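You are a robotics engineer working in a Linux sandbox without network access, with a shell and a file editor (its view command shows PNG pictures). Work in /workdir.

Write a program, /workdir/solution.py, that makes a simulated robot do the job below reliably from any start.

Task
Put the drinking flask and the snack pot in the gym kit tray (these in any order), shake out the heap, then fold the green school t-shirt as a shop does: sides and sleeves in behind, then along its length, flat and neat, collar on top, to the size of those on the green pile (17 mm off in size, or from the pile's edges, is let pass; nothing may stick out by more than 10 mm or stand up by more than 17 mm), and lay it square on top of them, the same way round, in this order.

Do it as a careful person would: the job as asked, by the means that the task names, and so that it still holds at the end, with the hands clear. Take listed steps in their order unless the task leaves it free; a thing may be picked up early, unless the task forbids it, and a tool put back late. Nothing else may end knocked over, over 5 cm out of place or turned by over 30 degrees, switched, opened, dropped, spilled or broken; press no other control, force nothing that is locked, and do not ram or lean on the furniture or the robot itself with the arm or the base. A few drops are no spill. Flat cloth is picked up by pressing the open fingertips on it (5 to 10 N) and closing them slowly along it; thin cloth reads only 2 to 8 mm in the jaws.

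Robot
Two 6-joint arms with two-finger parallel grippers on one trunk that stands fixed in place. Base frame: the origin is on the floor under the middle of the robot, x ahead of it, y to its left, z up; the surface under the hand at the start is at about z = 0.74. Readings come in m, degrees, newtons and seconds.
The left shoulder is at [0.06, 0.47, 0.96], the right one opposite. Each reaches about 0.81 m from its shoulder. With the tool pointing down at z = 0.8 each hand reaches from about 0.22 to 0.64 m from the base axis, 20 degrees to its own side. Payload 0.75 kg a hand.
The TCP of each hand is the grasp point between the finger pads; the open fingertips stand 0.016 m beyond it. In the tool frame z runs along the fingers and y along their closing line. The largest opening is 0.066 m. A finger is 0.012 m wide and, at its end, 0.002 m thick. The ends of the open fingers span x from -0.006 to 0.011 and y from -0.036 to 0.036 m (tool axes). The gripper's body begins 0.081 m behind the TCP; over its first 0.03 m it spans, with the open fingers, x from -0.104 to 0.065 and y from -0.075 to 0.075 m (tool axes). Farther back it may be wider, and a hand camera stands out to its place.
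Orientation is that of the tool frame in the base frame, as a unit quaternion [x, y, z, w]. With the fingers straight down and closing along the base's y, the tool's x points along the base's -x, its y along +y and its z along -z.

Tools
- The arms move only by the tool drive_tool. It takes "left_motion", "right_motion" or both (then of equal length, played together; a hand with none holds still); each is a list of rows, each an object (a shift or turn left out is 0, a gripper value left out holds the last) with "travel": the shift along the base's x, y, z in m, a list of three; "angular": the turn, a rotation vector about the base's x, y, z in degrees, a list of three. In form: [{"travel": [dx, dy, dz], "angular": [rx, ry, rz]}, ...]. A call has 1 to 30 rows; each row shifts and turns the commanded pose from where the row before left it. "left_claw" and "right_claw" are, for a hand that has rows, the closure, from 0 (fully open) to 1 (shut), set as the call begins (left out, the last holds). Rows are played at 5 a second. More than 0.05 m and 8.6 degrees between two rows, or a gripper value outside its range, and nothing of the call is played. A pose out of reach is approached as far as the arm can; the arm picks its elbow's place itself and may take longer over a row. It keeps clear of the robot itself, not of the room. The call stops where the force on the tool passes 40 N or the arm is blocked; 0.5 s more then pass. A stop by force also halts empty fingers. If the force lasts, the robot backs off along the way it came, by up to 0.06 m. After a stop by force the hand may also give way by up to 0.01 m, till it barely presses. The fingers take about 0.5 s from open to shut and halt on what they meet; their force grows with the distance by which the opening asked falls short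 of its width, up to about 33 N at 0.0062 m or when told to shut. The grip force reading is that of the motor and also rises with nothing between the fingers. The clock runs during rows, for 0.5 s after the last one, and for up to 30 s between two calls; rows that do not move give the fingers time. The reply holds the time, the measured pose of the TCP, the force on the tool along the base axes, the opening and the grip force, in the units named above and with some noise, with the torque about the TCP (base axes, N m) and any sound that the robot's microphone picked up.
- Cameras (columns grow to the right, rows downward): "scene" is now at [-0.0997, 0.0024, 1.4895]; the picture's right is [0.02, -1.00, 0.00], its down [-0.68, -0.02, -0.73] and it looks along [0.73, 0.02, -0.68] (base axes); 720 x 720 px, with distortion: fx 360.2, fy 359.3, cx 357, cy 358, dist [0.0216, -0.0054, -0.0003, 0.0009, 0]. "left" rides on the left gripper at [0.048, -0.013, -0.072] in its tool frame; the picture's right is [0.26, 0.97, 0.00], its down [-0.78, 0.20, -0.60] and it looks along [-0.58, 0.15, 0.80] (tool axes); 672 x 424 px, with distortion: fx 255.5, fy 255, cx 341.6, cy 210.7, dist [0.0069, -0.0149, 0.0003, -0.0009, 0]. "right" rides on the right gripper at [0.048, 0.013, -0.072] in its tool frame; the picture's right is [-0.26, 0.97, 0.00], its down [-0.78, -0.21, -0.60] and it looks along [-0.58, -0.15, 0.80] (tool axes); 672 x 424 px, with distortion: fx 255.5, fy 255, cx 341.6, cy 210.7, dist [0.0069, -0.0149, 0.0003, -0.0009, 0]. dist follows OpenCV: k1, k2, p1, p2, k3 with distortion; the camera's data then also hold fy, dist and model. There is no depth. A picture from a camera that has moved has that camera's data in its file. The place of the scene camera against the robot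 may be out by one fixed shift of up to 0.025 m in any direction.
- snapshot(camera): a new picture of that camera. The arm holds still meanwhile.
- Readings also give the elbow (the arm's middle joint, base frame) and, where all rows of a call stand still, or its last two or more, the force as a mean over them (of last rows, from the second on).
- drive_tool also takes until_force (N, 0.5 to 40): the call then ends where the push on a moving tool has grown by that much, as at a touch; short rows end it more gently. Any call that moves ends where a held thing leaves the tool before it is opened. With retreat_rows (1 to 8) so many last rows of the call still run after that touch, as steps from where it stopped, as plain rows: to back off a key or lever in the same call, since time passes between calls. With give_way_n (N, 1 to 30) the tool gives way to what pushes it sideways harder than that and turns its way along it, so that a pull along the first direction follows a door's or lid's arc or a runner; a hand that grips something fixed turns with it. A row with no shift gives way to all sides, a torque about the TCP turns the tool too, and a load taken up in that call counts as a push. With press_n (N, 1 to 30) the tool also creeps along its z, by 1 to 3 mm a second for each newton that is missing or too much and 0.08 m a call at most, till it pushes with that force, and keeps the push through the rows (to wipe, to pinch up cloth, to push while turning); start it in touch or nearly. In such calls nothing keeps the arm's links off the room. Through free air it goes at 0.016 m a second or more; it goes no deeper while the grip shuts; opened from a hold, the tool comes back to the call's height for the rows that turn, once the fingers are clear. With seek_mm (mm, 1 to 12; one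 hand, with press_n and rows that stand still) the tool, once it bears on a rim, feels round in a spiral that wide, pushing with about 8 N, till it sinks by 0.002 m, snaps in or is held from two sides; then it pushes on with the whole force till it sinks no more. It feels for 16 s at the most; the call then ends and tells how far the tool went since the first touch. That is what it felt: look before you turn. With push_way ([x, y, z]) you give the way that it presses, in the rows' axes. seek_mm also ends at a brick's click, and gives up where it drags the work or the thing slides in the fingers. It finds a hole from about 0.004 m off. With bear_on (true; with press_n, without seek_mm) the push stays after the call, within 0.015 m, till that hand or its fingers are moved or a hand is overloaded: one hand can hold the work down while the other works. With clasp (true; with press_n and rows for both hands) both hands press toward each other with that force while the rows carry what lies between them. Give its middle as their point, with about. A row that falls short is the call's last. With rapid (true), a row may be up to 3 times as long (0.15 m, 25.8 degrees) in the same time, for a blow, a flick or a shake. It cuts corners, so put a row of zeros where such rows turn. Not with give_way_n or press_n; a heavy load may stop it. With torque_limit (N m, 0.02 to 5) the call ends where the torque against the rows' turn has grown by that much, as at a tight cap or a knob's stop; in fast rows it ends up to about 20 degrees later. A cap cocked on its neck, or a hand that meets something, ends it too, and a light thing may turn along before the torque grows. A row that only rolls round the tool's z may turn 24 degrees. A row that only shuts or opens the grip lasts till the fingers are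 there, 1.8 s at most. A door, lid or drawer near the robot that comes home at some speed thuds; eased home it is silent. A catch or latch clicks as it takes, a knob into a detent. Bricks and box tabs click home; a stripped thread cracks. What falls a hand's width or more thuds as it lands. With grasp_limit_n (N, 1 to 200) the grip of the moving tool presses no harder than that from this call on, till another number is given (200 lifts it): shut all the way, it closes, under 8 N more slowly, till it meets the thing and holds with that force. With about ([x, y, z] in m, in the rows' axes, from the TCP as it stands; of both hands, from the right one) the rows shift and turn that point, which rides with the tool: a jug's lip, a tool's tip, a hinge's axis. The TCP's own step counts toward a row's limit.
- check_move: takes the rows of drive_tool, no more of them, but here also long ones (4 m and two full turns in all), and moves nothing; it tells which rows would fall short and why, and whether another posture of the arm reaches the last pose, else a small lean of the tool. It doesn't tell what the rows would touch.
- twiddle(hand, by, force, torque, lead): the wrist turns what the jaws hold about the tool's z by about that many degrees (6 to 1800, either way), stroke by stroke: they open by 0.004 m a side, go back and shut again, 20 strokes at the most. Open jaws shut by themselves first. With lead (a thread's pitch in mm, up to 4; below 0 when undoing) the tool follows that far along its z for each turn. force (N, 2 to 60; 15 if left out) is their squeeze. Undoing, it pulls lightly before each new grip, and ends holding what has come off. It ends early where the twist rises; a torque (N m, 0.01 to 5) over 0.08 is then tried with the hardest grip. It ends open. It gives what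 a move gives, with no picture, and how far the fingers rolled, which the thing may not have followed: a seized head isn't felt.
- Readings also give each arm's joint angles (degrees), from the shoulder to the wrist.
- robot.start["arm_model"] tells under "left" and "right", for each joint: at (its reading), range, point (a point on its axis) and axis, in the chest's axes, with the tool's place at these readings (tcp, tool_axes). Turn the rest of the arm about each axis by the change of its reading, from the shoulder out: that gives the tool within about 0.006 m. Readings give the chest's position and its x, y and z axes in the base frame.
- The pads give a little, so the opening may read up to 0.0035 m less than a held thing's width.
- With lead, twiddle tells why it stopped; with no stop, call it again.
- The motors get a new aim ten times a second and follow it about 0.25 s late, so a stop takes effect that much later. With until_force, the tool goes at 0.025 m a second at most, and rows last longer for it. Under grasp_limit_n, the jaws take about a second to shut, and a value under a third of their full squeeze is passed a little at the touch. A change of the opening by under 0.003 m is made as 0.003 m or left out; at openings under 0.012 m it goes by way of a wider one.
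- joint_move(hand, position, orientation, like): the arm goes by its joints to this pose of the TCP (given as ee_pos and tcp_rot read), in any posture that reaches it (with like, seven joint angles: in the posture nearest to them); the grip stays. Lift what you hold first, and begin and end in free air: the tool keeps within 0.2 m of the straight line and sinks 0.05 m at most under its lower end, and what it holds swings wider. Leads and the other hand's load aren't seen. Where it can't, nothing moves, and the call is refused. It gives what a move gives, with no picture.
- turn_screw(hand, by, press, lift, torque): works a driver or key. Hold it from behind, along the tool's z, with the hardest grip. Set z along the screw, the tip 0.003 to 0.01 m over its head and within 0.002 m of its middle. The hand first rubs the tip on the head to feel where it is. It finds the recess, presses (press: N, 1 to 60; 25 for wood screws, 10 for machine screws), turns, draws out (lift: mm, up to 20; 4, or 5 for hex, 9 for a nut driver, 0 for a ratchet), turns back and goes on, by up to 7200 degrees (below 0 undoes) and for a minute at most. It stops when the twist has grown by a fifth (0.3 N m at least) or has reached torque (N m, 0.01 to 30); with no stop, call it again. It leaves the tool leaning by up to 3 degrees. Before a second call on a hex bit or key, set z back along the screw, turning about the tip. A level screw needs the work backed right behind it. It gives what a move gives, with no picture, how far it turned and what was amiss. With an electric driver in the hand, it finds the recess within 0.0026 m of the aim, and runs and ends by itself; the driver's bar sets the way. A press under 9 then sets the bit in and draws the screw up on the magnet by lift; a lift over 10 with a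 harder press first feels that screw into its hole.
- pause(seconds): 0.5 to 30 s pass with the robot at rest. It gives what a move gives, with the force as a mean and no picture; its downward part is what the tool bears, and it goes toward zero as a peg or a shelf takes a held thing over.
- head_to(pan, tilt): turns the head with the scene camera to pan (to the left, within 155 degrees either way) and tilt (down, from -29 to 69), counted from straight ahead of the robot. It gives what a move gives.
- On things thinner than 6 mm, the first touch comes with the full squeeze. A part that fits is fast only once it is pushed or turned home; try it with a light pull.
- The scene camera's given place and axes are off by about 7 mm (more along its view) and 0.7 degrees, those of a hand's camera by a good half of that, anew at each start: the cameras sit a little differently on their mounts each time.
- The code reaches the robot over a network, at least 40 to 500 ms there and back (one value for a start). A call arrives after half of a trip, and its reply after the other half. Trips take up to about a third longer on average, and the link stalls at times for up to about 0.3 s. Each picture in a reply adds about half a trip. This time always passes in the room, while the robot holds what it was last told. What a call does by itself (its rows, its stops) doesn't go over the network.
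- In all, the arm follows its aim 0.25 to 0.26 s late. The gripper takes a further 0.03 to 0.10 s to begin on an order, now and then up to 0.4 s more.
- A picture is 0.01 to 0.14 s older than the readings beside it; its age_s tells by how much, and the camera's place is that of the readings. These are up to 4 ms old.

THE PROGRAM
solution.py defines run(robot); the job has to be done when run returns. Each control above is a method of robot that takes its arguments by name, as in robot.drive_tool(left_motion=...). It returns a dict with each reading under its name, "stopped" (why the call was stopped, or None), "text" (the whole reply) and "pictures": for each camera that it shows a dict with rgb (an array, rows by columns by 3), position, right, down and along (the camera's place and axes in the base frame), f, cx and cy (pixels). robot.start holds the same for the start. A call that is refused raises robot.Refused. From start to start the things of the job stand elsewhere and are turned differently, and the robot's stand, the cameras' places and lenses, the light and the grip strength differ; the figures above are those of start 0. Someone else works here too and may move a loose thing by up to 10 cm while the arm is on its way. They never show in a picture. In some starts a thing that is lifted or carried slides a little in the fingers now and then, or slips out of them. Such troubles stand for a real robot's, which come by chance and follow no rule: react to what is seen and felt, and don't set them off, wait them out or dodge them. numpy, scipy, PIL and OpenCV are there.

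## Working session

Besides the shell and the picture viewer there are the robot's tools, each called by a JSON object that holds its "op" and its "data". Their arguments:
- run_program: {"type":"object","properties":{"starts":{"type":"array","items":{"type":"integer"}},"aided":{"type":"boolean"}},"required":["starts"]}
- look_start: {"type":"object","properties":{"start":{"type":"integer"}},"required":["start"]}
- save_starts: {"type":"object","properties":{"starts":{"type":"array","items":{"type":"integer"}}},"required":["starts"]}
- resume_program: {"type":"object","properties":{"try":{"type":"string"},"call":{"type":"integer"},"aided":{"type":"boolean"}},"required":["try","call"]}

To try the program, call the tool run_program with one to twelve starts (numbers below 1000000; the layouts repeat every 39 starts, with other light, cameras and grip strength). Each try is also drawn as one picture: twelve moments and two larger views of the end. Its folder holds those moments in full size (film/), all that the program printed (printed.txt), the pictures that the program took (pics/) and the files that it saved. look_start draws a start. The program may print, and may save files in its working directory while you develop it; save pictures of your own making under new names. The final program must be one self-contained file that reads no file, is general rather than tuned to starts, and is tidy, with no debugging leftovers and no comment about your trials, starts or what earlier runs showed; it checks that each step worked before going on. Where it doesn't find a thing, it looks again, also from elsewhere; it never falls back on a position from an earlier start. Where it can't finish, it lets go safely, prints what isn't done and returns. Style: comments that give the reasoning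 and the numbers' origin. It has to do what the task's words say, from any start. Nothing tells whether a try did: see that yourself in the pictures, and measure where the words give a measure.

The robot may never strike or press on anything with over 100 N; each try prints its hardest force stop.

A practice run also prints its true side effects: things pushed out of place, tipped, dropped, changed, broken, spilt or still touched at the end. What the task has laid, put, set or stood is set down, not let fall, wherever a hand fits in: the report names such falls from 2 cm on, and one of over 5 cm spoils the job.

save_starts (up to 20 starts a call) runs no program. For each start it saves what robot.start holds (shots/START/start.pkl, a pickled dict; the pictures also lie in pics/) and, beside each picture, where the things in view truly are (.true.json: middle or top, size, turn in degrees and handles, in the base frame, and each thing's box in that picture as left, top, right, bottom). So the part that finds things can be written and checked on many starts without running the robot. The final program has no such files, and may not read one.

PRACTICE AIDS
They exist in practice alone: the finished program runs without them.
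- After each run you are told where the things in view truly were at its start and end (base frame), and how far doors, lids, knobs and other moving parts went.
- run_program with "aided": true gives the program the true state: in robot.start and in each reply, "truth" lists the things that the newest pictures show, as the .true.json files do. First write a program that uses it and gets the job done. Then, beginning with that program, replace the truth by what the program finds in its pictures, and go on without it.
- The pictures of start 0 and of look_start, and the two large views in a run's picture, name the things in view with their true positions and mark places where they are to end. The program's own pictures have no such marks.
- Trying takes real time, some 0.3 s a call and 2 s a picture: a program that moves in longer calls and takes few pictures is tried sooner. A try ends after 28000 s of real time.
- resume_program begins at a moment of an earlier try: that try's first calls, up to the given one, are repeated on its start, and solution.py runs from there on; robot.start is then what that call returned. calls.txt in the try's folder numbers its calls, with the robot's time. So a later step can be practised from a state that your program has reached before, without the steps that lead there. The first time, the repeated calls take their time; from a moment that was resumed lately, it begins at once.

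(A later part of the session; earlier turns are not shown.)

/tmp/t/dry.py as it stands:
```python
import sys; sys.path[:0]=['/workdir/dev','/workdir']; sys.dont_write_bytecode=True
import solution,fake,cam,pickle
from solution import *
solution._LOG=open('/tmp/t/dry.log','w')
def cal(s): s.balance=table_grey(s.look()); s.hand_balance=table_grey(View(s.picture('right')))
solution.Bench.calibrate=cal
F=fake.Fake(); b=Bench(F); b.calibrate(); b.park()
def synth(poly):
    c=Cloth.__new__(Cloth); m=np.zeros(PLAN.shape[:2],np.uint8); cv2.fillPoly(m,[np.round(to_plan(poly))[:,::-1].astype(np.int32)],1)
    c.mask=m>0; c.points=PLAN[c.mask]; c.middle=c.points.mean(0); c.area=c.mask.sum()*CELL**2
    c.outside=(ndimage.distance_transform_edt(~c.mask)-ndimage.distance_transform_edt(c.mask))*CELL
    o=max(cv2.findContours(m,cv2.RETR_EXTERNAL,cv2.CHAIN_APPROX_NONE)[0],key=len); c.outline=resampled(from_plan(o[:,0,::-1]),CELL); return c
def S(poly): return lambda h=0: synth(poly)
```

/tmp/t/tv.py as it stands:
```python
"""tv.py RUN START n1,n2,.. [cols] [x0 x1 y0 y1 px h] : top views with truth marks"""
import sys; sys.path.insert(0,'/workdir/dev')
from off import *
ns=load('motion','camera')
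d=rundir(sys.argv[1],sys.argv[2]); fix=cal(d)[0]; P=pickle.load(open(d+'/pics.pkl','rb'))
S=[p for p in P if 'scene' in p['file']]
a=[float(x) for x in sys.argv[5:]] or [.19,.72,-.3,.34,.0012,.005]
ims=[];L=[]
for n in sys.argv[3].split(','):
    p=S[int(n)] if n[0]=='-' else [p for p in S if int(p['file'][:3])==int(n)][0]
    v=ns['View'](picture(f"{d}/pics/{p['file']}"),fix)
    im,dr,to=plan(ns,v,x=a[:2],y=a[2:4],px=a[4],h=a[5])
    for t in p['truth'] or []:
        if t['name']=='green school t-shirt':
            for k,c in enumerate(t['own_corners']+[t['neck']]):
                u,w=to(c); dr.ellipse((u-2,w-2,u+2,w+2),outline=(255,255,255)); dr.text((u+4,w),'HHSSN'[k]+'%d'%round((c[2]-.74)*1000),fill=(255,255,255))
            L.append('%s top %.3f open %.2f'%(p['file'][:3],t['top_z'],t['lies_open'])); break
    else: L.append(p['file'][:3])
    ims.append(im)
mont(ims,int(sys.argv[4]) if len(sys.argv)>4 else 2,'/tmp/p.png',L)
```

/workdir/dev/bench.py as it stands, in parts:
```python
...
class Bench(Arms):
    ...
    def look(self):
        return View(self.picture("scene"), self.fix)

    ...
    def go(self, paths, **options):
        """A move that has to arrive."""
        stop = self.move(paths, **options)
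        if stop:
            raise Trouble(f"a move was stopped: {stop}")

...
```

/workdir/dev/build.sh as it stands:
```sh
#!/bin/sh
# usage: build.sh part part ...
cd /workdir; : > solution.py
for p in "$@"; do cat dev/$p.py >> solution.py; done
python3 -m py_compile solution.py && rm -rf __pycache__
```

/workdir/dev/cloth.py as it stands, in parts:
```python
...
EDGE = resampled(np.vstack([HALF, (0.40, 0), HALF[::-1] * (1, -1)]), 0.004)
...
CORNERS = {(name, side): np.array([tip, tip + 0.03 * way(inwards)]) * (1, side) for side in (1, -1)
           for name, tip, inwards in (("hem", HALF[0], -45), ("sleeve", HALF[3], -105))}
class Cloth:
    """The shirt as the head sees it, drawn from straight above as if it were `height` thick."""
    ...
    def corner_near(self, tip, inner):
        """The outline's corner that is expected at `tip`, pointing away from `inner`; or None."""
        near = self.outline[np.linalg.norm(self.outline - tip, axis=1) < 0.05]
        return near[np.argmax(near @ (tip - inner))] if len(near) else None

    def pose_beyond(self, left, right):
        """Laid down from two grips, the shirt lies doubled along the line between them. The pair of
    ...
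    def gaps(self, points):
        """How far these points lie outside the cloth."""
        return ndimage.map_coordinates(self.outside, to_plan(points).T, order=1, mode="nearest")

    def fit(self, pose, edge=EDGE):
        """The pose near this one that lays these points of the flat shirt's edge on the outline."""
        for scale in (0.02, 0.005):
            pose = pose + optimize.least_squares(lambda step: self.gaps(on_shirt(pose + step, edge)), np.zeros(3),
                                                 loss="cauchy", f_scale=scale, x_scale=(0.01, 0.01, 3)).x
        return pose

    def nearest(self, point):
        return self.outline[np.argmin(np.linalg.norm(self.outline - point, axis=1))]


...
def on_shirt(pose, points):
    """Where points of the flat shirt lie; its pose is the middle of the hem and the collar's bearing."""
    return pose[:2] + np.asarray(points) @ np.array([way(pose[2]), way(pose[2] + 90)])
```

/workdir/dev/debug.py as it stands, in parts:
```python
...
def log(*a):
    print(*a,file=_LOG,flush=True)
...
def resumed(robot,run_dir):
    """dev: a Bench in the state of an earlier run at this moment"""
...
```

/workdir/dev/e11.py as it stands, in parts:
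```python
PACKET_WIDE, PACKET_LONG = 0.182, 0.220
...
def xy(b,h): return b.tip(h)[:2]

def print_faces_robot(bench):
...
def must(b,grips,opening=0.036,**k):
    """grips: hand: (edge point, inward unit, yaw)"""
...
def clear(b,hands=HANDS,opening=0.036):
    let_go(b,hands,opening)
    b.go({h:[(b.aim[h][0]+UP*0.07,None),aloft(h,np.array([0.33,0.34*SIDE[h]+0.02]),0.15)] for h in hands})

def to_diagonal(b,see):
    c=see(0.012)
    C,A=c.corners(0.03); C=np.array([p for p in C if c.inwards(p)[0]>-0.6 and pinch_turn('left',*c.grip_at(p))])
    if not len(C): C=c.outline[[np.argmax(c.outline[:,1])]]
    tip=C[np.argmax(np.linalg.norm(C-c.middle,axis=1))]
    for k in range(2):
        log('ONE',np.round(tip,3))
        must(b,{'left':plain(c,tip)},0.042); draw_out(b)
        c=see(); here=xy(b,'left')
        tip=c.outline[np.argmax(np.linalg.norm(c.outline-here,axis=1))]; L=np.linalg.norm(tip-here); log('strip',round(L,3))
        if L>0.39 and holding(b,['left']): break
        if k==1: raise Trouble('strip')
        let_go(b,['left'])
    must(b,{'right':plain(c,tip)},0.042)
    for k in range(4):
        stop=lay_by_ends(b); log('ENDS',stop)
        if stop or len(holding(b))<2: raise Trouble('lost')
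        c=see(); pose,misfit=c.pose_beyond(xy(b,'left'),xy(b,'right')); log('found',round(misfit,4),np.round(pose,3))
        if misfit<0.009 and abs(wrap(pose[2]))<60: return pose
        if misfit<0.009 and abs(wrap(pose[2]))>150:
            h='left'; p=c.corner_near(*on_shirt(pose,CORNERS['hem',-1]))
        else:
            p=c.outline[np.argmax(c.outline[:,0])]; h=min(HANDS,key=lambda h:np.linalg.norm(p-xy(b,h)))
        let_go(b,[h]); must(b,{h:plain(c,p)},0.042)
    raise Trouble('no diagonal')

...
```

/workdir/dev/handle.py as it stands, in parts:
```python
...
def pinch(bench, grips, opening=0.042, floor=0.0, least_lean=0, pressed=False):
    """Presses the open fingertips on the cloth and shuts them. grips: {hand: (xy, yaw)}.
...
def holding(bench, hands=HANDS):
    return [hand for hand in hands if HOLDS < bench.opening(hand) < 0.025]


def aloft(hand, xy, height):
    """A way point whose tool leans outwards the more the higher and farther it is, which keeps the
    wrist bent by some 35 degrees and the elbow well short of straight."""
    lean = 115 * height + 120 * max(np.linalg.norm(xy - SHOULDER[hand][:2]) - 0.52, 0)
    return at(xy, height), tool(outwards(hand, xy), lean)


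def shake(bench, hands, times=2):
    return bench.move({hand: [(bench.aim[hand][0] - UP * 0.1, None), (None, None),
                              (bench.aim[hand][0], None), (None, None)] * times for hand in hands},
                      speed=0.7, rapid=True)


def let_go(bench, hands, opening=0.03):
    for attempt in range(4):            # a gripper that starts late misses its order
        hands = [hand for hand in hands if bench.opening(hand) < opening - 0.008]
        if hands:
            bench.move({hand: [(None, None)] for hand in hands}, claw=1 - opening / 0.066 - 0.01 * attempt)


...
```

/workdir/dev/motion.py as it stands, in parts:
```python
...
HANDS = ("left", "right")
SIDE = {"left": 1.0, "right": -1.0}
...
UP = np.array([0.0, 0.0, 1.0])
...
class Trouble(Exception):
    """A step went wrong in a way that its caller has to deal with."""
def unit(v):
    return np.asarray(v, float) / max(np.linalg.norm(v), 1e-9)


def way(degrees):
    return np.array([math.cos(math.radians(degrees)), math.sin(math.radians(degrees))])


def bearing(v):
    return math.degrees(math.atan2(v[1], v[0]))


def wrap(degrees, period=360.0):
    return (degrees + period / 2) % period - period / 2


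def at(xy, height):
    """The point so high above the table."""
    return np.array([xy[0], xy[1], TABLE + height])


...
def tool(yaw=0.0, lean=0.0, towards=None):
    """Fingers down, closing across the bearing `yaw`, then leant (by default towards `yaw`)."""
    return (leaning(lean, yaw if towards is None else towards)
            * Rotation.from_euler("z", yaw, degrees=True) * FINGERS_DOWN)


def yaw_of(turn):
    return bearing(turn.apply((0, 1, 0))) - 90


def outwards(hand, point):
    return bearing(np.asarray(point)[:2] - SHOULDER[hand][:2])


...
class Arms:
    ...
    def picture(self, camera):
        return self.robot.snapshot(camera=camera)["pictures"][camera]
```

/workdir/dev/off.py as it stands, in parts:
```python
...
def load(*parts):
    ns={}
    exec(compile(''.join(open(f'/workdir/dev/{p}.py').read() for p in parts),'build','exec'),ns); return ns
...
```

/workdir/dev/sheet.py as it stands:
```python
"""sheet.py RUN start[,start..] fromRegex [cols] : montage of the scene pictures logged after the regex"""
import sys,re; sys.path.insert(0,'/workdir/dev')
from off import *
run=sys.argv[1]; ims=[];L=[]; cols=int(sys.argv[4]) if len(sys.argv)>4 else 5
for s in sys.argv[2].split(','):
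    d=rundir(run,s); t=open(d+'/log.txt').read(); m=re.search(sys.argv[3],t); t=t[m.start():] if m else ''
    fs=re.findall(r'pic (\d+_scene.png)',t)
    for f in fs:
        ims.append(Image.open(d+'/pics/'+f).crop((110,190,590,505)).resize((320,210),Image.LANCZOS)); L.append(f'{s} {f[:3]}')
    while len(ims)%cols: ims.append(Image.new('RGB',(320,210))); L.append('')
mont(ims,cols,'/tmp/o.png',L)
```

View /tmp/q.png

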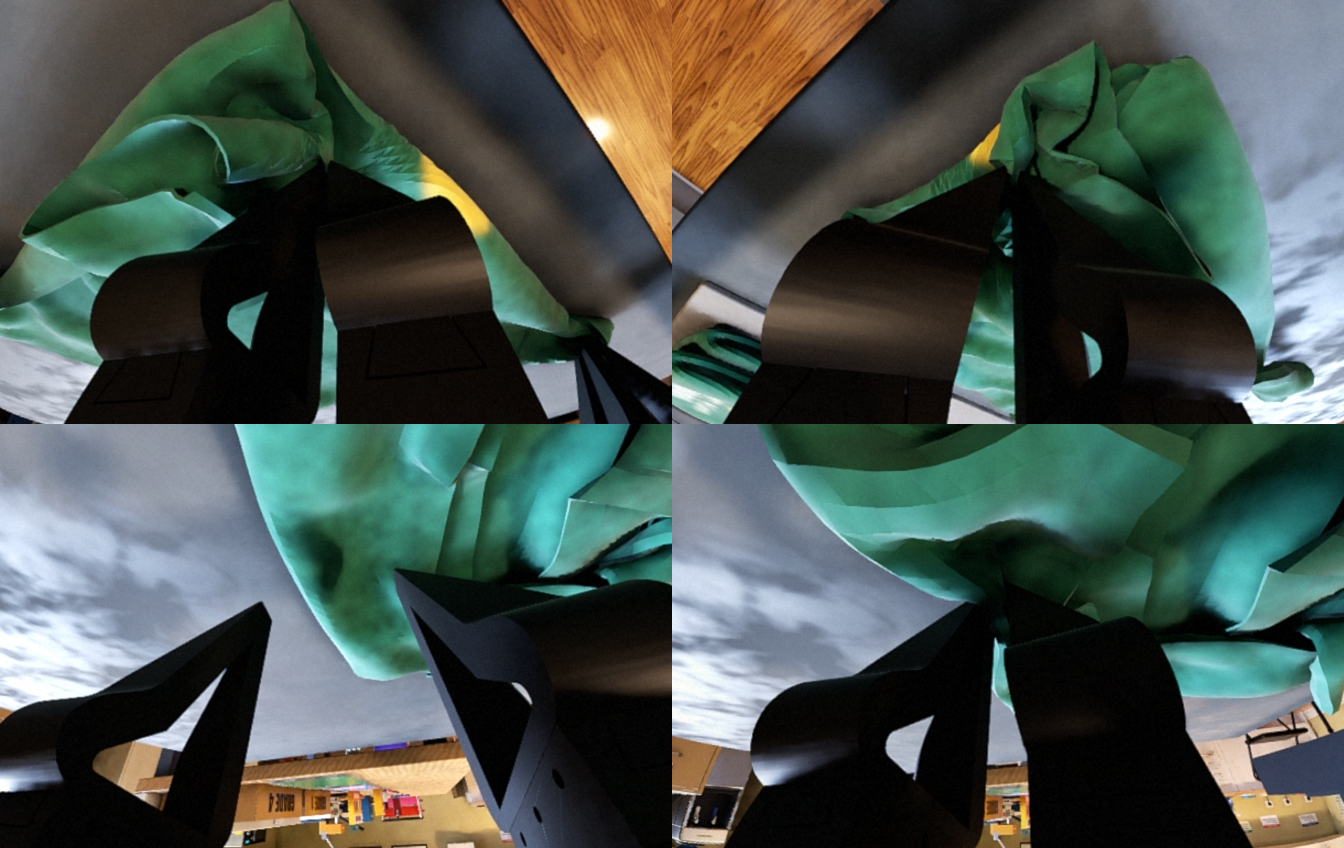

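```bash
cd /workdir/dev; python3 - <<'EOF'
s=open('e11.py').read()
head=s[:s.index('def to_diagonal')]
body='''
LINE = PACKET_WIDE/2
def holding_at(h,p,height,yaw):
    tip,turn=aloft(h,np.asarray(p,float),height)
    return tip,tool(yaw,np.degrees(np.arccos(-turn.apply(UP)[2])),outwards(h,p))

def lay_by_line(b,near=0.27,hem=-0.085,shakes=1):
    wide=np.linalg.norm(xy(b,'left')-xy(b,'right'))+0.012; log('span',round(wide,3))
    line=bearing(xy(b,'left')-xy(b,'right'))
    ys={'right':hem,'left':hem+wide}
    yaw={h:outwards(h,(0.45,ys[h]))+np.clip(wrap(yaw_of(b.wish[h])+90-line-outwards(h,(0.45,ys[h]))),-100,100) for h in HANDS}; log('yaws',yaw)
    def P(*st): return {h:[holding_at(h,(x,ys[h]),z,yaw[h]) for x,z in st] for h in HANDS}
    up=P((0.42,0.46))
    b.go({h:[(b.aim[h][0]+UP*0.1,None)]+up[h] for h in HANDS})
    stop=shake(b,HANDS,shakes)
    if stop or len(holding(b))<2: raise Trouble('lost')
    faces=print_faces_robot(b)
    paths=P((0.61,0.42),(0.59,0.32),(0.51,0.18),(0.40,0.08),(near,0.01))
    for h in HANDS: paths[h][-1][0][1]-=SIDE[h]*0.005
    b.go(paths,speed=0.7,rows=[2,2,2,3,4],rapid=True)
    return faces

def flat_pose(b,see,held):
    c=see()
    line=unit(held['left']-held['right']); yaw=bearing(line)
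    pose=np.r_[held['right']-line*0.015+way(yaw-90)*LINE,yaw]
    edge=EDGE[EDGE[:,1]<LINE-0.03]
    pose=c.fit(pose,edge); gaps=c.gaps(on_shirt(pose,edge))
    log('FLAT',np.round(pose,3),'bad',np.mean(np.abs(gaps)>0.012).round(2),np.abs(gaps).max().round(3),'sun',len(c.sun),'area',round(c.area,4))
    return c,pose

def line_grips(c,pose):
    grips={}
    for h,u,s in (('right',0.0,1),('left',0.40,-1)):
        along=way(pose[2])*s; run=on_shirt(pose,(u,-LINE))+np.arange(-0.03,0.04,0.001)[:,None]*along
        grips[h]=(run[np.argmax(c.gaps(run)<0)],along,bearing(along))
    return grips

def arc(start,across,reach,short=0.012,end=0.012,top=0.75):
    run=2*reach-short
    return [(at(start+across*run*s,k*reach+up),None) for s,k,up in ((.12,.6*top,.02),(.5,top,.02),(.85,.5*top,end),(1,0,end))]

def second_side(b,see,c,pose):
    out=way(pose[2]-90)
    p,q=on_shirt(pose,[(0.285,-0.232),(0.285+0.016,-0.232+0.025)]); cuff=c.nearest(p)
    tip,inner=on_shirt(pose,CORNERS['hem',-1]); hem=c.corner_near(tip,inner)
    log('SIDE2',np.round([p,cuff,tip,hem],3).tolist())
    must(b,{'left':(cuff,unit(q-p),-pose[2]),'right':(hem,unit(inner-tip),pose[2]-20)},opening=0.04)
    b.picture('left'); b.picture('right')
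    along=way(pose[2]); near=np.percentile((c.points[np.abs((c.points-pose[:2])@along-0.2)<0.12]-pose[:2])@out,0.5)
    log('near crease',round(near,3))
    b.go({h:arc(xy(b,h),-out,(xy(b,h)-pose[:2])@out-(near+PACKET_WIDE),0.0) for h in HANDS},speed=0.12,rows=[2,3,3,2])
    see(); clear(b,opening=0.026)

@guarded
def run(robot):
    b=resumed(robot,'015_start43'); pile=pickle.load(open('/workdir/runs/015_start43/pile.pkl','rb')); pickle.dump(pile,open('pile.pkl','wb'))
    def see(h=0.005): return Cloth(b.look(),b.balance,pile,h)
    c=see(); pose,misfit=c.pose_beyond(xy(b,'left'),xy(b,'right')); log('found',round(misfit,4),np.round(pose,3))
    let_go(b,['left'])
    p=c.nearest(on_shirt(pose,(0.40,-LINE))); d=unit(xy(b,'right')-p)
    must(b,{'left':(p,d,bearing(d))},opening=0.04)
    for k in range(3):
        faces=lay_by_line(b); held={h:xy(b,h) for h in HANDS}
        clear(b,opening=0.026)
        c,pose=flat_pose(b,see,held)
        if faces and k: break
        must(b,line_grips(c,pose),opening=0.04)
    second_side(b,see,c,pose); see(); b.picture('left'); b.picture('right')
'''
open('e12.py','w').write(head+body)
EOF
./build.sh motion camera things bench stow cloth handle debug e12
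cat > /tmp/t/d12.py <<'EOF'
exec(open('/tmp/t/dry.py').read())
pinch(b,{'left':((.27,.335),-30),'right':((.27,-.11),60)})
p=np.array([.54,.165]); d=unit(xy(b,'right')-p)
must(b,{'left':(p,d,bearing(d))},opening=0.04)
for k in range(2):
    lay_by_line(b); held={h:xy(b,h) for h in HANDS}; print(held); clear(b)
    P=np.array([.36,-.1,91.]); poly=on_shirt(P,np.minimum(EDGE,(1,LINE)))
    def see(h=0):
        c=synth(poly); c.sun=[]; return c
    c,pose=flat_pose(b,see,held); print(pose)
    if k==0: must(b,line_grips(c,pose))
second_side(b,see,c,pose)
EOF
cd /tmp/t; python3 d12.py; grep -v "pic" dry.log | cut -c1-170 | tail -32
```

```text
{'left': array([0.27      , 0.29138941]), 'right': array([ 0.27, -0.08])}
[ 0.36096814 -0.10028142 90.96147495]
{'left': array([0.27 , 0.291]), 'right': array([ 0.27, -0.08])}
[ 0.36096814 -0.10028142 90.96147495]
[   0| 17.4] pinch        L [0.529 0.154 0.748] e=[0 0 8] l=0 F=[0 0 1] w=3.0 
span 0.381
yaws {'left': np.float64(76.00350676908054), 'right': np.float64(104.21792823001309)}
[   0| 20.6] lay_by_line  L [0.42  0.296 1.208] e=[0 0 8] l=53 F=[0 0 1] w=3.0 R [ 0.42  -0.085  1.208] e=[0 0 8] l=54 F=[0 0 0] w=3.0 
[   0| 22.2] shake        L [0.42  0.296 1.208] e=[0 0 8] l=53 F=[0 0 1] w=3.0 R [ 0.42  -0.085  1.208] e=[0 0 8] l=54 F=[0 0 0] w=3.0 
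sun cells 0
[   0| 25.6] lay_by_line  L [0.27  0.291 0.758] e=[0 0 8] l=1 F=[0 0 1] w=3.0 R [ 0.27  -0.08   0.758] e=[0 0 8] l=1 F=[0 0 0] w=3.0 
[   0| 26.6] let_go       L [0.27  0.291 0.758] e=[0 0 8] l=1 F=[0 0 1] w=36.0 R [ 0.27  -0.08   0.758] e=[0 0 8] l=1 F=[0 0 0] w=36.0 
[   0| 30.2] clear        L [0.33  0.36  0.898] e=[0 0 8] l=17 F=[0 0 1] w=36.0 R [ 0.33  -0.32   0.898] e=[0 0 8] l=17 F=[0 0 0] w=36.0 
FLAT [ 0.361 -0.1   90.961] bad 0.0 0.003 sun 0 area 0.1097
[   0| 33.2] pinch        R [ 0.452 -0.083  0.778] e=[0 0 8] l=0 F=[0 0 0] w=36.0 L [0.445 0.286 0.778] e=[0 0 8] l=0 F=[0 0 1] w=36.0 
[   0| 34.6] pinch        R [ 0.452 -0.083  0.748] e=[0 0 8] l=0 F=[0 0 0] w=36.0 L [0.445 0.286 0.748] e=[0 0 8] l=0 F=[0 0 1] w=36.0 
[   0| 36.4] pinch        R [ 0.452 -0.083  0.748] e=[0 0 8] l=0 F=[0 0 0] w=36.0 L [0.445 0.286 0.748] e=[0 0 8] l=0 F=[0 0 1] w=36.0 
[   0| 37.4] pinch        R [ 0.452 -0.083  0.748] e=[0 0 8] l=0 F=[0 0 0] w=3.0 L [0.445 0.286 0.748] e=[0 0 8] l=0 F=[0 0 1] w=3.0 
span 0.381
yaws {'left': np.float64(-86.45384112040101), 'right': np.float64(91.7116762584582)}
[   0| 40.4] lay_by_line  L [0.42  0.296 1.208] e=[0 0 8] l=53 F=[0 0 1] w=3.0 R [ 0.42  -0.085  1.208] e=[0 0 8] l=54 F=[0 0 0] w=3.0 
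[   0| 42.0] shake        L [0.42  0.296 1.208] e=[0 0 8] l=53 F=[0 0 1] w=3.0 R [ 0.42  -0.085  1.208] e=[0 0 8] l=54 F=[0 0 0] w=3.0 
sun cells 0
[   0| 45.4] lay_by_line  L [0.27  0.291 0.758] e=[0 0 8] l=1 F=[0 0 1] w=3.0 R [ 0.27  -0.08   0.758] e=[0 0 8] l=1 F=[0 0 0] w=3.0 
[   0| 46.4] let_go       L [0.27  0.291 0.758] e=[0 0 8] l=1 F=[0 0 1] w=36.0 R [ 0.27  -0.08   0.758] e=[0 0 8] l=1 F=[0 0 0] w=36.0 
[   0| 49.2] clear        L [0.33  0.36  0.898] e=[0 0 8] l=17 F=[0 0 1] w=36.0 R [ 0.33  -0.32   0.898] e=[0 0 8] l=17 F=[0 0 0] w=36.0 
FLAT [ 0.361 -0.1   90.961] bad 0.0 0.003 sun 0 area 0.1097
SIDE2 [[0.588, 0.189], [0.587, 0.189], [0.515, -0.098], [0.513, -0.097]]
[   0| 52.4] pinch        L [0.574 0.198 0.778] e=[0 0 8] l=0 F=[0 0 1] w=40.0 R [ 0.501 -0.086  0.778] e=[0 0 8] l=0 F=[0 0 0] w=40.0 
[   0| 53.8] pinch        L [0.574 0.198 0.748] e=[0 0 8] l=0 F=[0 0 1] w=40.0 R [ 0.501 -0.086  0.748] e=[0 0 8] l=0 F=[0 0 0] w=40.0 
[   0| 55.6] pinch        L [0.574 0.198 0.748] e=[0 0 8] l=0 F=[0 0 1] w=40.0 R [ 0.501 -0.086  0.748] e=[0 0 8] l=0 F=[0 0 0] w=40.0 
[   0| 56.6] pinch        L [0.574 0.198 0.748] e=[0 0 8] l=0 F=[0 0 1] w=3.0 R [ 0.501 -0.086  0.748] e=[0 0 8] l=0 F=[0 0 0] w=3.0 
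near crease -0.092
[   0| 60.8] second_side  L [0.319 0.193 0.76 ] e=[0 0 8] l=0 F=[0 0 1] w=3.0 R [ 0.401 -0.088  0.76 ] e=[0 0 8] l=0 F=[0 0 0] w=3.0 
[   0| 61.8] let_go       L [0.319 0.193 0.76 ] e=[0 0 8] l=0 F=[0 0 1] w=26.0 R [ 0.401 -0.088  0.76 ] e=[0 0 8] l=0 F=[0 0 0] w=26.0 
[   0| 64.8] clear        L [0.33  0.36  0.898] e=[0 0 8] l=17 F=[0 0 1] w=26.0 R [ 0.33  -0.32   0.898] e=[0 0 8] l=17 F=[0 0 0] w=26.0 
```

{"op": "resume_program", "data": {"try": "015_start43", "call": 53, "aided": true}}

```text
start 43: the program ran to its end; ended at 188 s after 48 calls; force stops 0; side effects: none; picture: runs/018_start43/film.png
truly, at the start (base frame, m): drinking flask middle [0.646, -0.21, 0.797], turned -85.0 degrees; gym tray top [0.614, -0.34, 0.75], turned -85.0 degrees; snack pot middle [0.558, -0.217, 0.762], turned -85.0 degrees; green school t-shirt middle [0.463, 0.159, 0.772], its own corners (two of the hem, then the upper outer ends) [[0.384, 0.155, 0.741], [0.456, 0.163, 0.741], [0.512, 0.061, 0.741], [0.408, 0.236, 0.741]], the middle of its top edge [0.547, 0.137, 0.745], 20% lying open; folded green t-shirt middle [0.373, -0.312, 0.777], turned -84.0 degrees; folded green t-shirt middle [0.385, -0.304, 0.756], turned -87.0 degrees; pile board middle [0.473, -0.299, 0.743], turned -85.0 degrees; gym kit tray middle [0.614, -0.34, 0.761], turned -85.0 degrees
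truly, at the end (base frame, m): drinking flask middle [0.648, -0.31, 0.801], turned -85.0 degrees; gym tray top [0.614, -0.34, 0.75], turned -85.0 degrees; snack pot middle [0.598, -0.351, 0.766], turned -85.0 degrees; green school t-shirt middle [0.352, 0.126, 0.749], its own corners (two of the hem, then the upper outer ends) [[0.402, -0.095, 0.752], [0.331, -0.098, 0.747], [0.413, 0.228, 0.763], [0.32, 0.213, 0.762]], the middle of its top edge [0.356, 0.325, 0.742], 47% lying open; folded green t-shirt middle [0.373, -0.312, 0.777], turned -84.0 degrees; folded green t-shirt middle [0.385, -0.304, 0.756], turned -87.0 degrees; pile board middle [0.473, -0.299, 0.743], turned -85.0 degrees; gym kit tray middle [0.614, -0.34, 0.761], turned -85.0 degrees
```

```bash
cd /workdir; cat > dev/lg.sh <<'EOF'
#!/bin/sh
# lg.sh run start [from] [width] : compact log
sed -n "/${3:-.}/,\$p" /workdir/runs/$1_start$2/log.txt | sed 's/^\[ *[0-9]*|/[/; s/  */ /g; s/\[ /[/g; s/ \]/]/g; s/\([^0-9]\)0\./\1./g; s/_scene.png.* open/ open/' | cut -c1-${4:-150}
EOF
dev/lg.sh 018 43; python3 dev/sheet.py 018 43 "span" 4
```

```text
resume at 87.6 ['arm_model', 'chest axes', 'chest position', 'clock']
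 pic 069 open .67 top .778
found .0037 [1.7200e-01 -1.4000e-02 3.8288e+01]
[89.5] let_go L [.259 .336 .766] e=[-1 -1 6] l=3 F=[-1 0 1] w=30.5
[92.7] pinch L [.534 .153 .773] e=[-1 1 3] l=1 F=[1 0 3] w=40.3
[94.0] pinch L [.533 .154 .743] e=[-4 3 -2] l=0 F=[-13 8 3] w=40.3
[95.6] pinch L [.536 .152 .742] e=[-1 1 -4] l=1 F=[-7 4 10] w=39.8
[101.2] pinch L [.537 .151 .741] e=[0 0 -4] l=1 F=[-4 4 9] w=3.8
span .394
yaws {'left': np.float64(77.56597538247689), 'right': np.float64(107.3237225477867)}
[104.5] lay_by_line L [.423 .304 1.193] e=[3 -5 -7] l=52 F=[2 0 -5] w=3.6 R [.419 -.084 1.196] e=[-1 1 -4] l=52 F=[-6 -4 -5] w=3.1
[105.9] shake L [.421 .307 1.199] e=[1 -2 -1] l=53 F=[-4 2 -7] w=3.6 R [.418 -.083 1.193] e=[-2 2 -7] l=52 F=[-4 -3 -6] w=2.9
 pic 079 open .17 top 1.213
sun cells 293
[109.3] lay_by_line L [.272 .303 .757] e=[2 -1 7] l=2 F=[2 0 4] w=3.6 R [.271 -.08 .756] e=[1 0 6] l=1 F=[0 1 5] w=2.9
[110.7] let_go L [.271 .303 .757] e=[1 -1 7] l=2 F=[0 0 -1] w=25.4 R [.271 -.08 .755] e=[1 0 5] l=1 F=[-1 -3 1] w=25.9
[114.4] clear L [.325 .36 .888] e=[-5 0 -2] l=16 F=[2 0 -4] w=25.4 R [.329 -.319 .891] e=[-1 1 1] l=17 F=[8 4 -2] w=25.9
 pic 084 open .8 top .764
FLAT [4.05000e-01 -6.40000e-02 1.01588e+02] bad .03 .016 sun 0 area .1158
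[118.7] pinch R [.489 -.036 .768] e=[-3 -3 -2] l=14 F=[-12 -10 3] w=39.8 L [.415 .334 .777] e=[-2 -1 7] l=2 F=[1 0 4] w=39.6
[119.9] pinch R [.494 -.032 .751] e=[-1 -2 0] l=15 F=[2 1 3] w=39.8 L [.416 .334 .746] e=[-3 -1 6] l=2 F=[0 0 4] w=39.6
[121.5] pinch R [.496 -.03 .744] e=[1 0 -6] l=15 F=[-4 -5 10] w=39.6 L [.418 .333 .741] e=[-1 -2 1] l=1 F=[-4 0 12] w=39.4
[123.6] pinch R [.498 -.029 .744] e=[3 1 -6] l=15 F=[-13 -10 10] w=3.1 L [.418 .333 .741] e=[0 -2 1] l=1 F=[0 1 11] w=3.4
span .383
yaws {'left': np.float64(-93.17306712146502), 'right': np.float64(86.95959833650053)}
[126.7] lay_by_line L [.423 .295 1.191] e=[3 -3 -9] l=50 F=[2 -1 -4] w=3.4 R [.424 -.081 1.184] e=[4 4 -16] l=52 F=[4 4 -2] w=3.1
[128.1] shake L [.42 .296 1.198] e=[0 -2 -2] l=51 F=[-4 3 -6] w=3.4 R [.42 -.084 1.194] e=[0 1 -6] l=53 F=[-6 -6 -6] w=3.1
 pic 093 open .13 top 1.215
sun cells 0
[131.5] lay_by_line L [.271 .291 .756] e=[1 -2 6] l=1 F=[1 0 4] w=3.1 R [.271 -.081 .753] e=[1 -1 3] l=1 F=[1 2 3] w=3.1
[132.9] let_go L [.27 .291 .756] e=[0 -2 6] l=1 F=[-1 0 0] w=26.2 R [.271 -.081 .753] e=[1 -1 3] l=1 F=[-2 -4 0] w=26.2
[135.8] clear L [.328 .357 .892] e=[-2 -3 2] l=17 F=[7 -2 -1] w=26.2 R [.33 -.319 .89] e=[0 1 0] l=17 F=[8 4 -2] w=26.2
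 pic 098 open .73 top .765
FLAT [.346 -.097 92.198] bad .05 .017 sun 0 area .1064
[139.9] pinch R [.436 -.084 .772] e=[0 -2 2] l=1 F=[1 1 3] w=40.1 L [.42 .296 .776] e=[-2 -1 6] l=2 F=[1 -1 3] w=40.3
[141.2] pinch R [.437 -.084 .747] e=[0 -3 2] l=1 F=[-1 -1 4] w=40.1 L [.421 .296 .746] e=[-3 -1 4] l=2 F=[-1 1 4] w=40.3
[142.8] pinch R [.438 -.082 .742] e=[2 -1 -4] l=1 F=[-7 -8 13] w=39.8 L [.422 .295 .741] e=[-1 -2 -1] l=2 F=[-4 4 13] w=39.8
[148.4] pinch R [.441 -.079 .741] e=[4 1 -4] l=1 F=[-2 -2 11] w=4.1 L [.424 .295 .741] e=[0 -2 -1] l=1 F=[0 0 11] w=4.3
span .387
yaws {'left': np.float64(-88.17885938654901), 'right': np.float64(91.29939356096824)}
[151.2] lay_by_line L [.422 .297 1.19] e=[2 -4 -10] l=50 F=[1 -1 -3] w=3.8 R [.423 -.081 1.181] e=[3 4 -19] l=51 F=[3 4 -2] w=3.8
[152.6] shake L [.419 .299 1.197] e=[-1 -3 -3] l=51 F=[-4 0 -5] w=3.8 R [.418 -.082 1.196] e=[-2 3 -4] l=53 F=[-6 -6 -6] w=3.8
 pic 106 open .16 top 1.213
sun cells 321
[156.0] lay_by_line L [.27 .294 .756] e=[0 -2 6] l=1 F=[2 -1 4] w=3.8 R [.272 -.08 .754] e=[2 0 4] l=1 F=[0 1 3] w=3.8
[157.9] let_go L [.269 .295 .756] e=[-1 -2 6] l=1 F=[-1 0 -2] w=25.9 R [.272 -.08 .753] e=[2 0 3] l=1 F=[-1 -1 -2] w=25.9
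[160.7] clear L [.326 .358 .89] e=[-4 -2 0] l=17 F=[5 -2 0] w=25.9 R [.329 -.318 .891] e=[-1 2 1] l=17 F=[6 4 0] w=25.9
 pic 110 open .73 top .766
FLAT [.344 -.093 91.892] bad .08 .019 sun 0 area .1063
SIDE2 [[.567, .199], [.561, .202], [.498, -.088], [.49, -.088]]
[165.1] pinch L [.546 .21 .773] e=[-1 0 3] l=2 F=[2 0 3] w=39.8 R [.478 -.079 .771] e=[0 -1 1] l=1 F=[1 1 4] w=39.8
[166.3] pinch L [.545 .21 .747] e=[-3 0 1] l=2 F=[-6 3 4] w=39.8 R [.476 -.08 .745] e=[-2 -4 -2] l=1 F=[-11 -10 4] w=39.8
[167.9] pinch L [.549 .209 .742] e=[0 -2 -4] l=2 F=[-4 2 11] w=39.4 R [.48 -.078 .741] e=[1 -1 -5] l=1 F=[-10 -9 12] w=39.8
[173.5] pinch L [.55 .208 .742] e=[1 -2 -4] l=1 F=[-1 0 9] w=4.3 R [.479 -.074 .741] e=[0 2 -5] l=1 F=[-3 -1 10] w=3.4
 pic 116_left.png
 pic 117_right.png
near crease -.083
[177.6] second_side L [.316 .2 .758] e=[1 -1 6] l=1 F=[1 -2 4] w=4.3 R [.406 -.083 .745] e=[1 -6 -7] l=1 F=[10 10 -3] w=3.4
 pic 119 open .46 top .775
[184.4] let_go L [.316 .201 .757] e=[0 0 5] l=1 F=[-3 1 0] w=26.2 R [.404 -.082 .745] e=[-1 -5 -7] l=2 F=[7 7 0] w=26.4
[187.2] clear L [.328 .357 .892] e=[-2 -3 2] l=17 F=[7 -2 0] w=26.2 R [.331 -.319 .891] e=[1 1 1] l=17 F=[6 4 -2] w=26.4
 pic 123 open .47 top .772
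 pic 124_left.png
 pic 125_right.png
```

View /tmp/o.png

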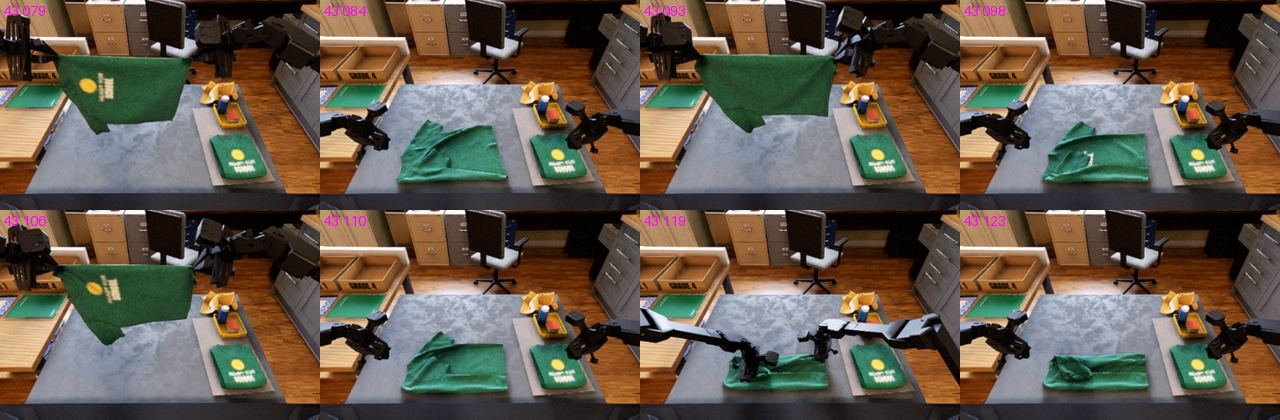

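```bash
cd /workdir; python3 /tmp/t/tv.py 018 43 84,98,110,123 2 0.22 0.68 -0.2 0.42 0.0008 0.008
```

```text
(no output)
```

View /tmp/p.png

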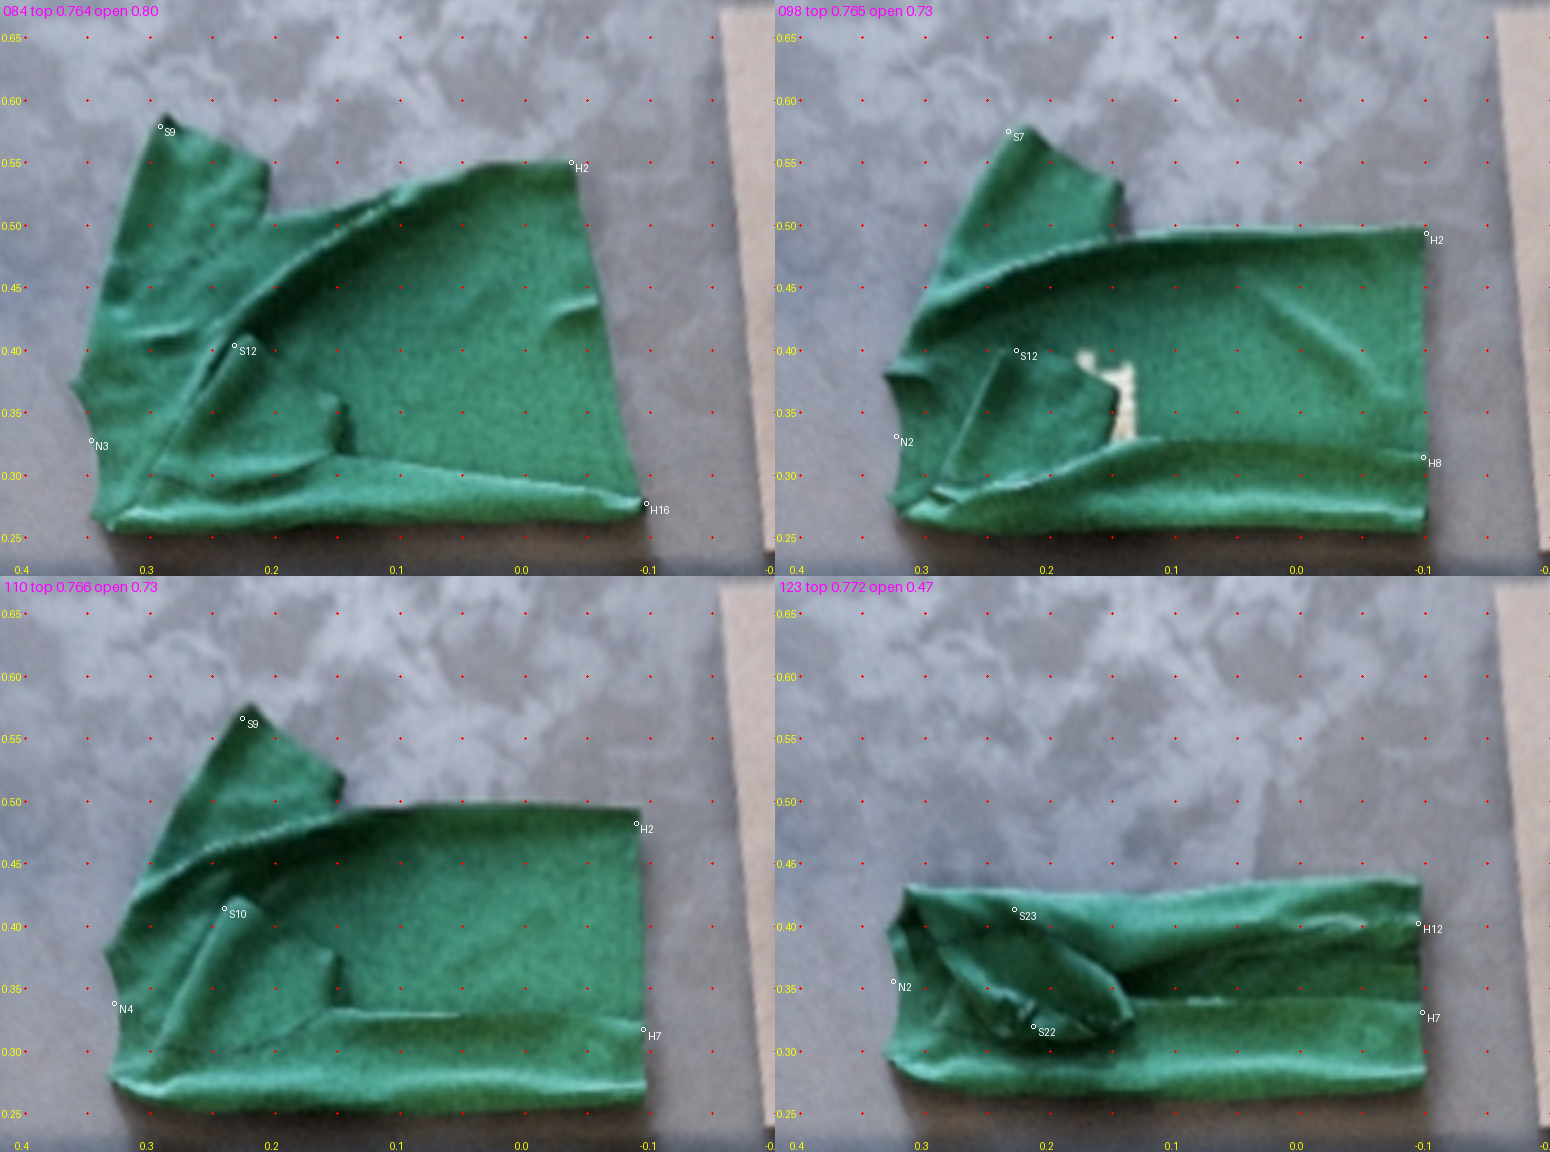

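```bash
cd /workdir; grep -l check_move dev/*.py; grep -h -A3 "check_move" dev/e*.py | head -30; grep -rh "fall short\|falls short\|fell short\|out of reach" runs/*/log.txt | sed 's/.*w=[0-9.]* //' | cut -c1-330 | sort | uniq -c | sort -rn | head -12; python3 - <<'EOF'
import json,glob,numpy as np
P=[]
for f in sorted(glob.glob('/workdir/shots/*/pics/*scene*.true.json')):
    d=json.load(open(f)); d=d if isinstance(d,list) else d.get('things',d)
    t=[x for x in d if x['name']=='folded green t-shirt']
    t=max(t,key=lambda x:x['centre'][2]); P.append(t['centre'][:2]+[t.get('turn_deg',t.get('turn',0))])
print(t); P=np.array(P); print(len(P),P.min(0),P.max(0),P.mean(0)); print(np.round(P[:,:2]*1000).astype(int).tolist())
EOF
```

```text
dev/e6.py
dev/e7.py
        r=robot.check_move(right_motion=[dict(travel=d.tolist(),angular=(t*a[1].inv()).as_rotvec(degrees=True).tolist())]); log(np.round(p,2),r['text'][:300])
--
        r=robot.check_move(**{h+'_motion':rows}); tx=r['text'] if isinstance(r,dict) else str(r)
        if first: log(tx[:600]); first=False
        m=re.search(r'row (\d+):([^;]*)',tx)
        log(h,y,z,yaw,lean,('x=%.2f'%(.32-.01*(int(m[1])-2)),m[2][:60]) if m else tx[:80])
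--
        log(y,xr,xl,lr,ll,M and robot.check_move(**M)['text'][:260].replace('\n',' '))
      2 <run_path>.Trouble: a move was stopped: out of reach
      1 right hand would fall short: row 11, 12, 13, 14, 15, 16 (row 11: the arm would meet the robot's body; short by 0.012 m and 0.0 degrees; no clear posture reaches the last pose from here)
      1 right hand out of reach, approached as far as the arm can: row 3 (row 3: the arm would meet the robot's body; short by 0.011 m and 0.0 degrees)
      1 right hand out of reach, approached as far as the arm can: row 12 (row 12: the arm would meet the robot's body; short by 0.034 m and 0.0 degrees)
      1 <run_path>.Trouble: the cloth is out of reach
      1 0.05 0.295 0.445 0 0 left hand would fall short: row 1 (row 1: the arm is stretched; short by 0.005 m and 1.0 degrees; another posture of the arm reaches the last pose) right hand would fall short: row 1 (row 1: the arm is stretched; short by 0.004 m and 0.0 degrees; another postu
      1     raise Trouble("the cloth is out of reach")Traceback (most recent call last):
  File "<stdin>", line 6, in <module>
ValueError: max() iterable argument is empty
```

```bash
cd /workdir/runs/018_start43/pics; python3 -c "
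from PIL import Image
im=Image.new('RGB',(1400,1124))
im.paste(Image.open('119_scene.png').crop((180,330,520,500)).resize((1400,700),Image.LANCZOS),(0,0))
im.paste(Image.open('124_left.png'),(0,700)); im.paste(Image.open('125_right.png'),(700,700))
im.save('/tmp/q.png')"
```

```text
(no output)
```

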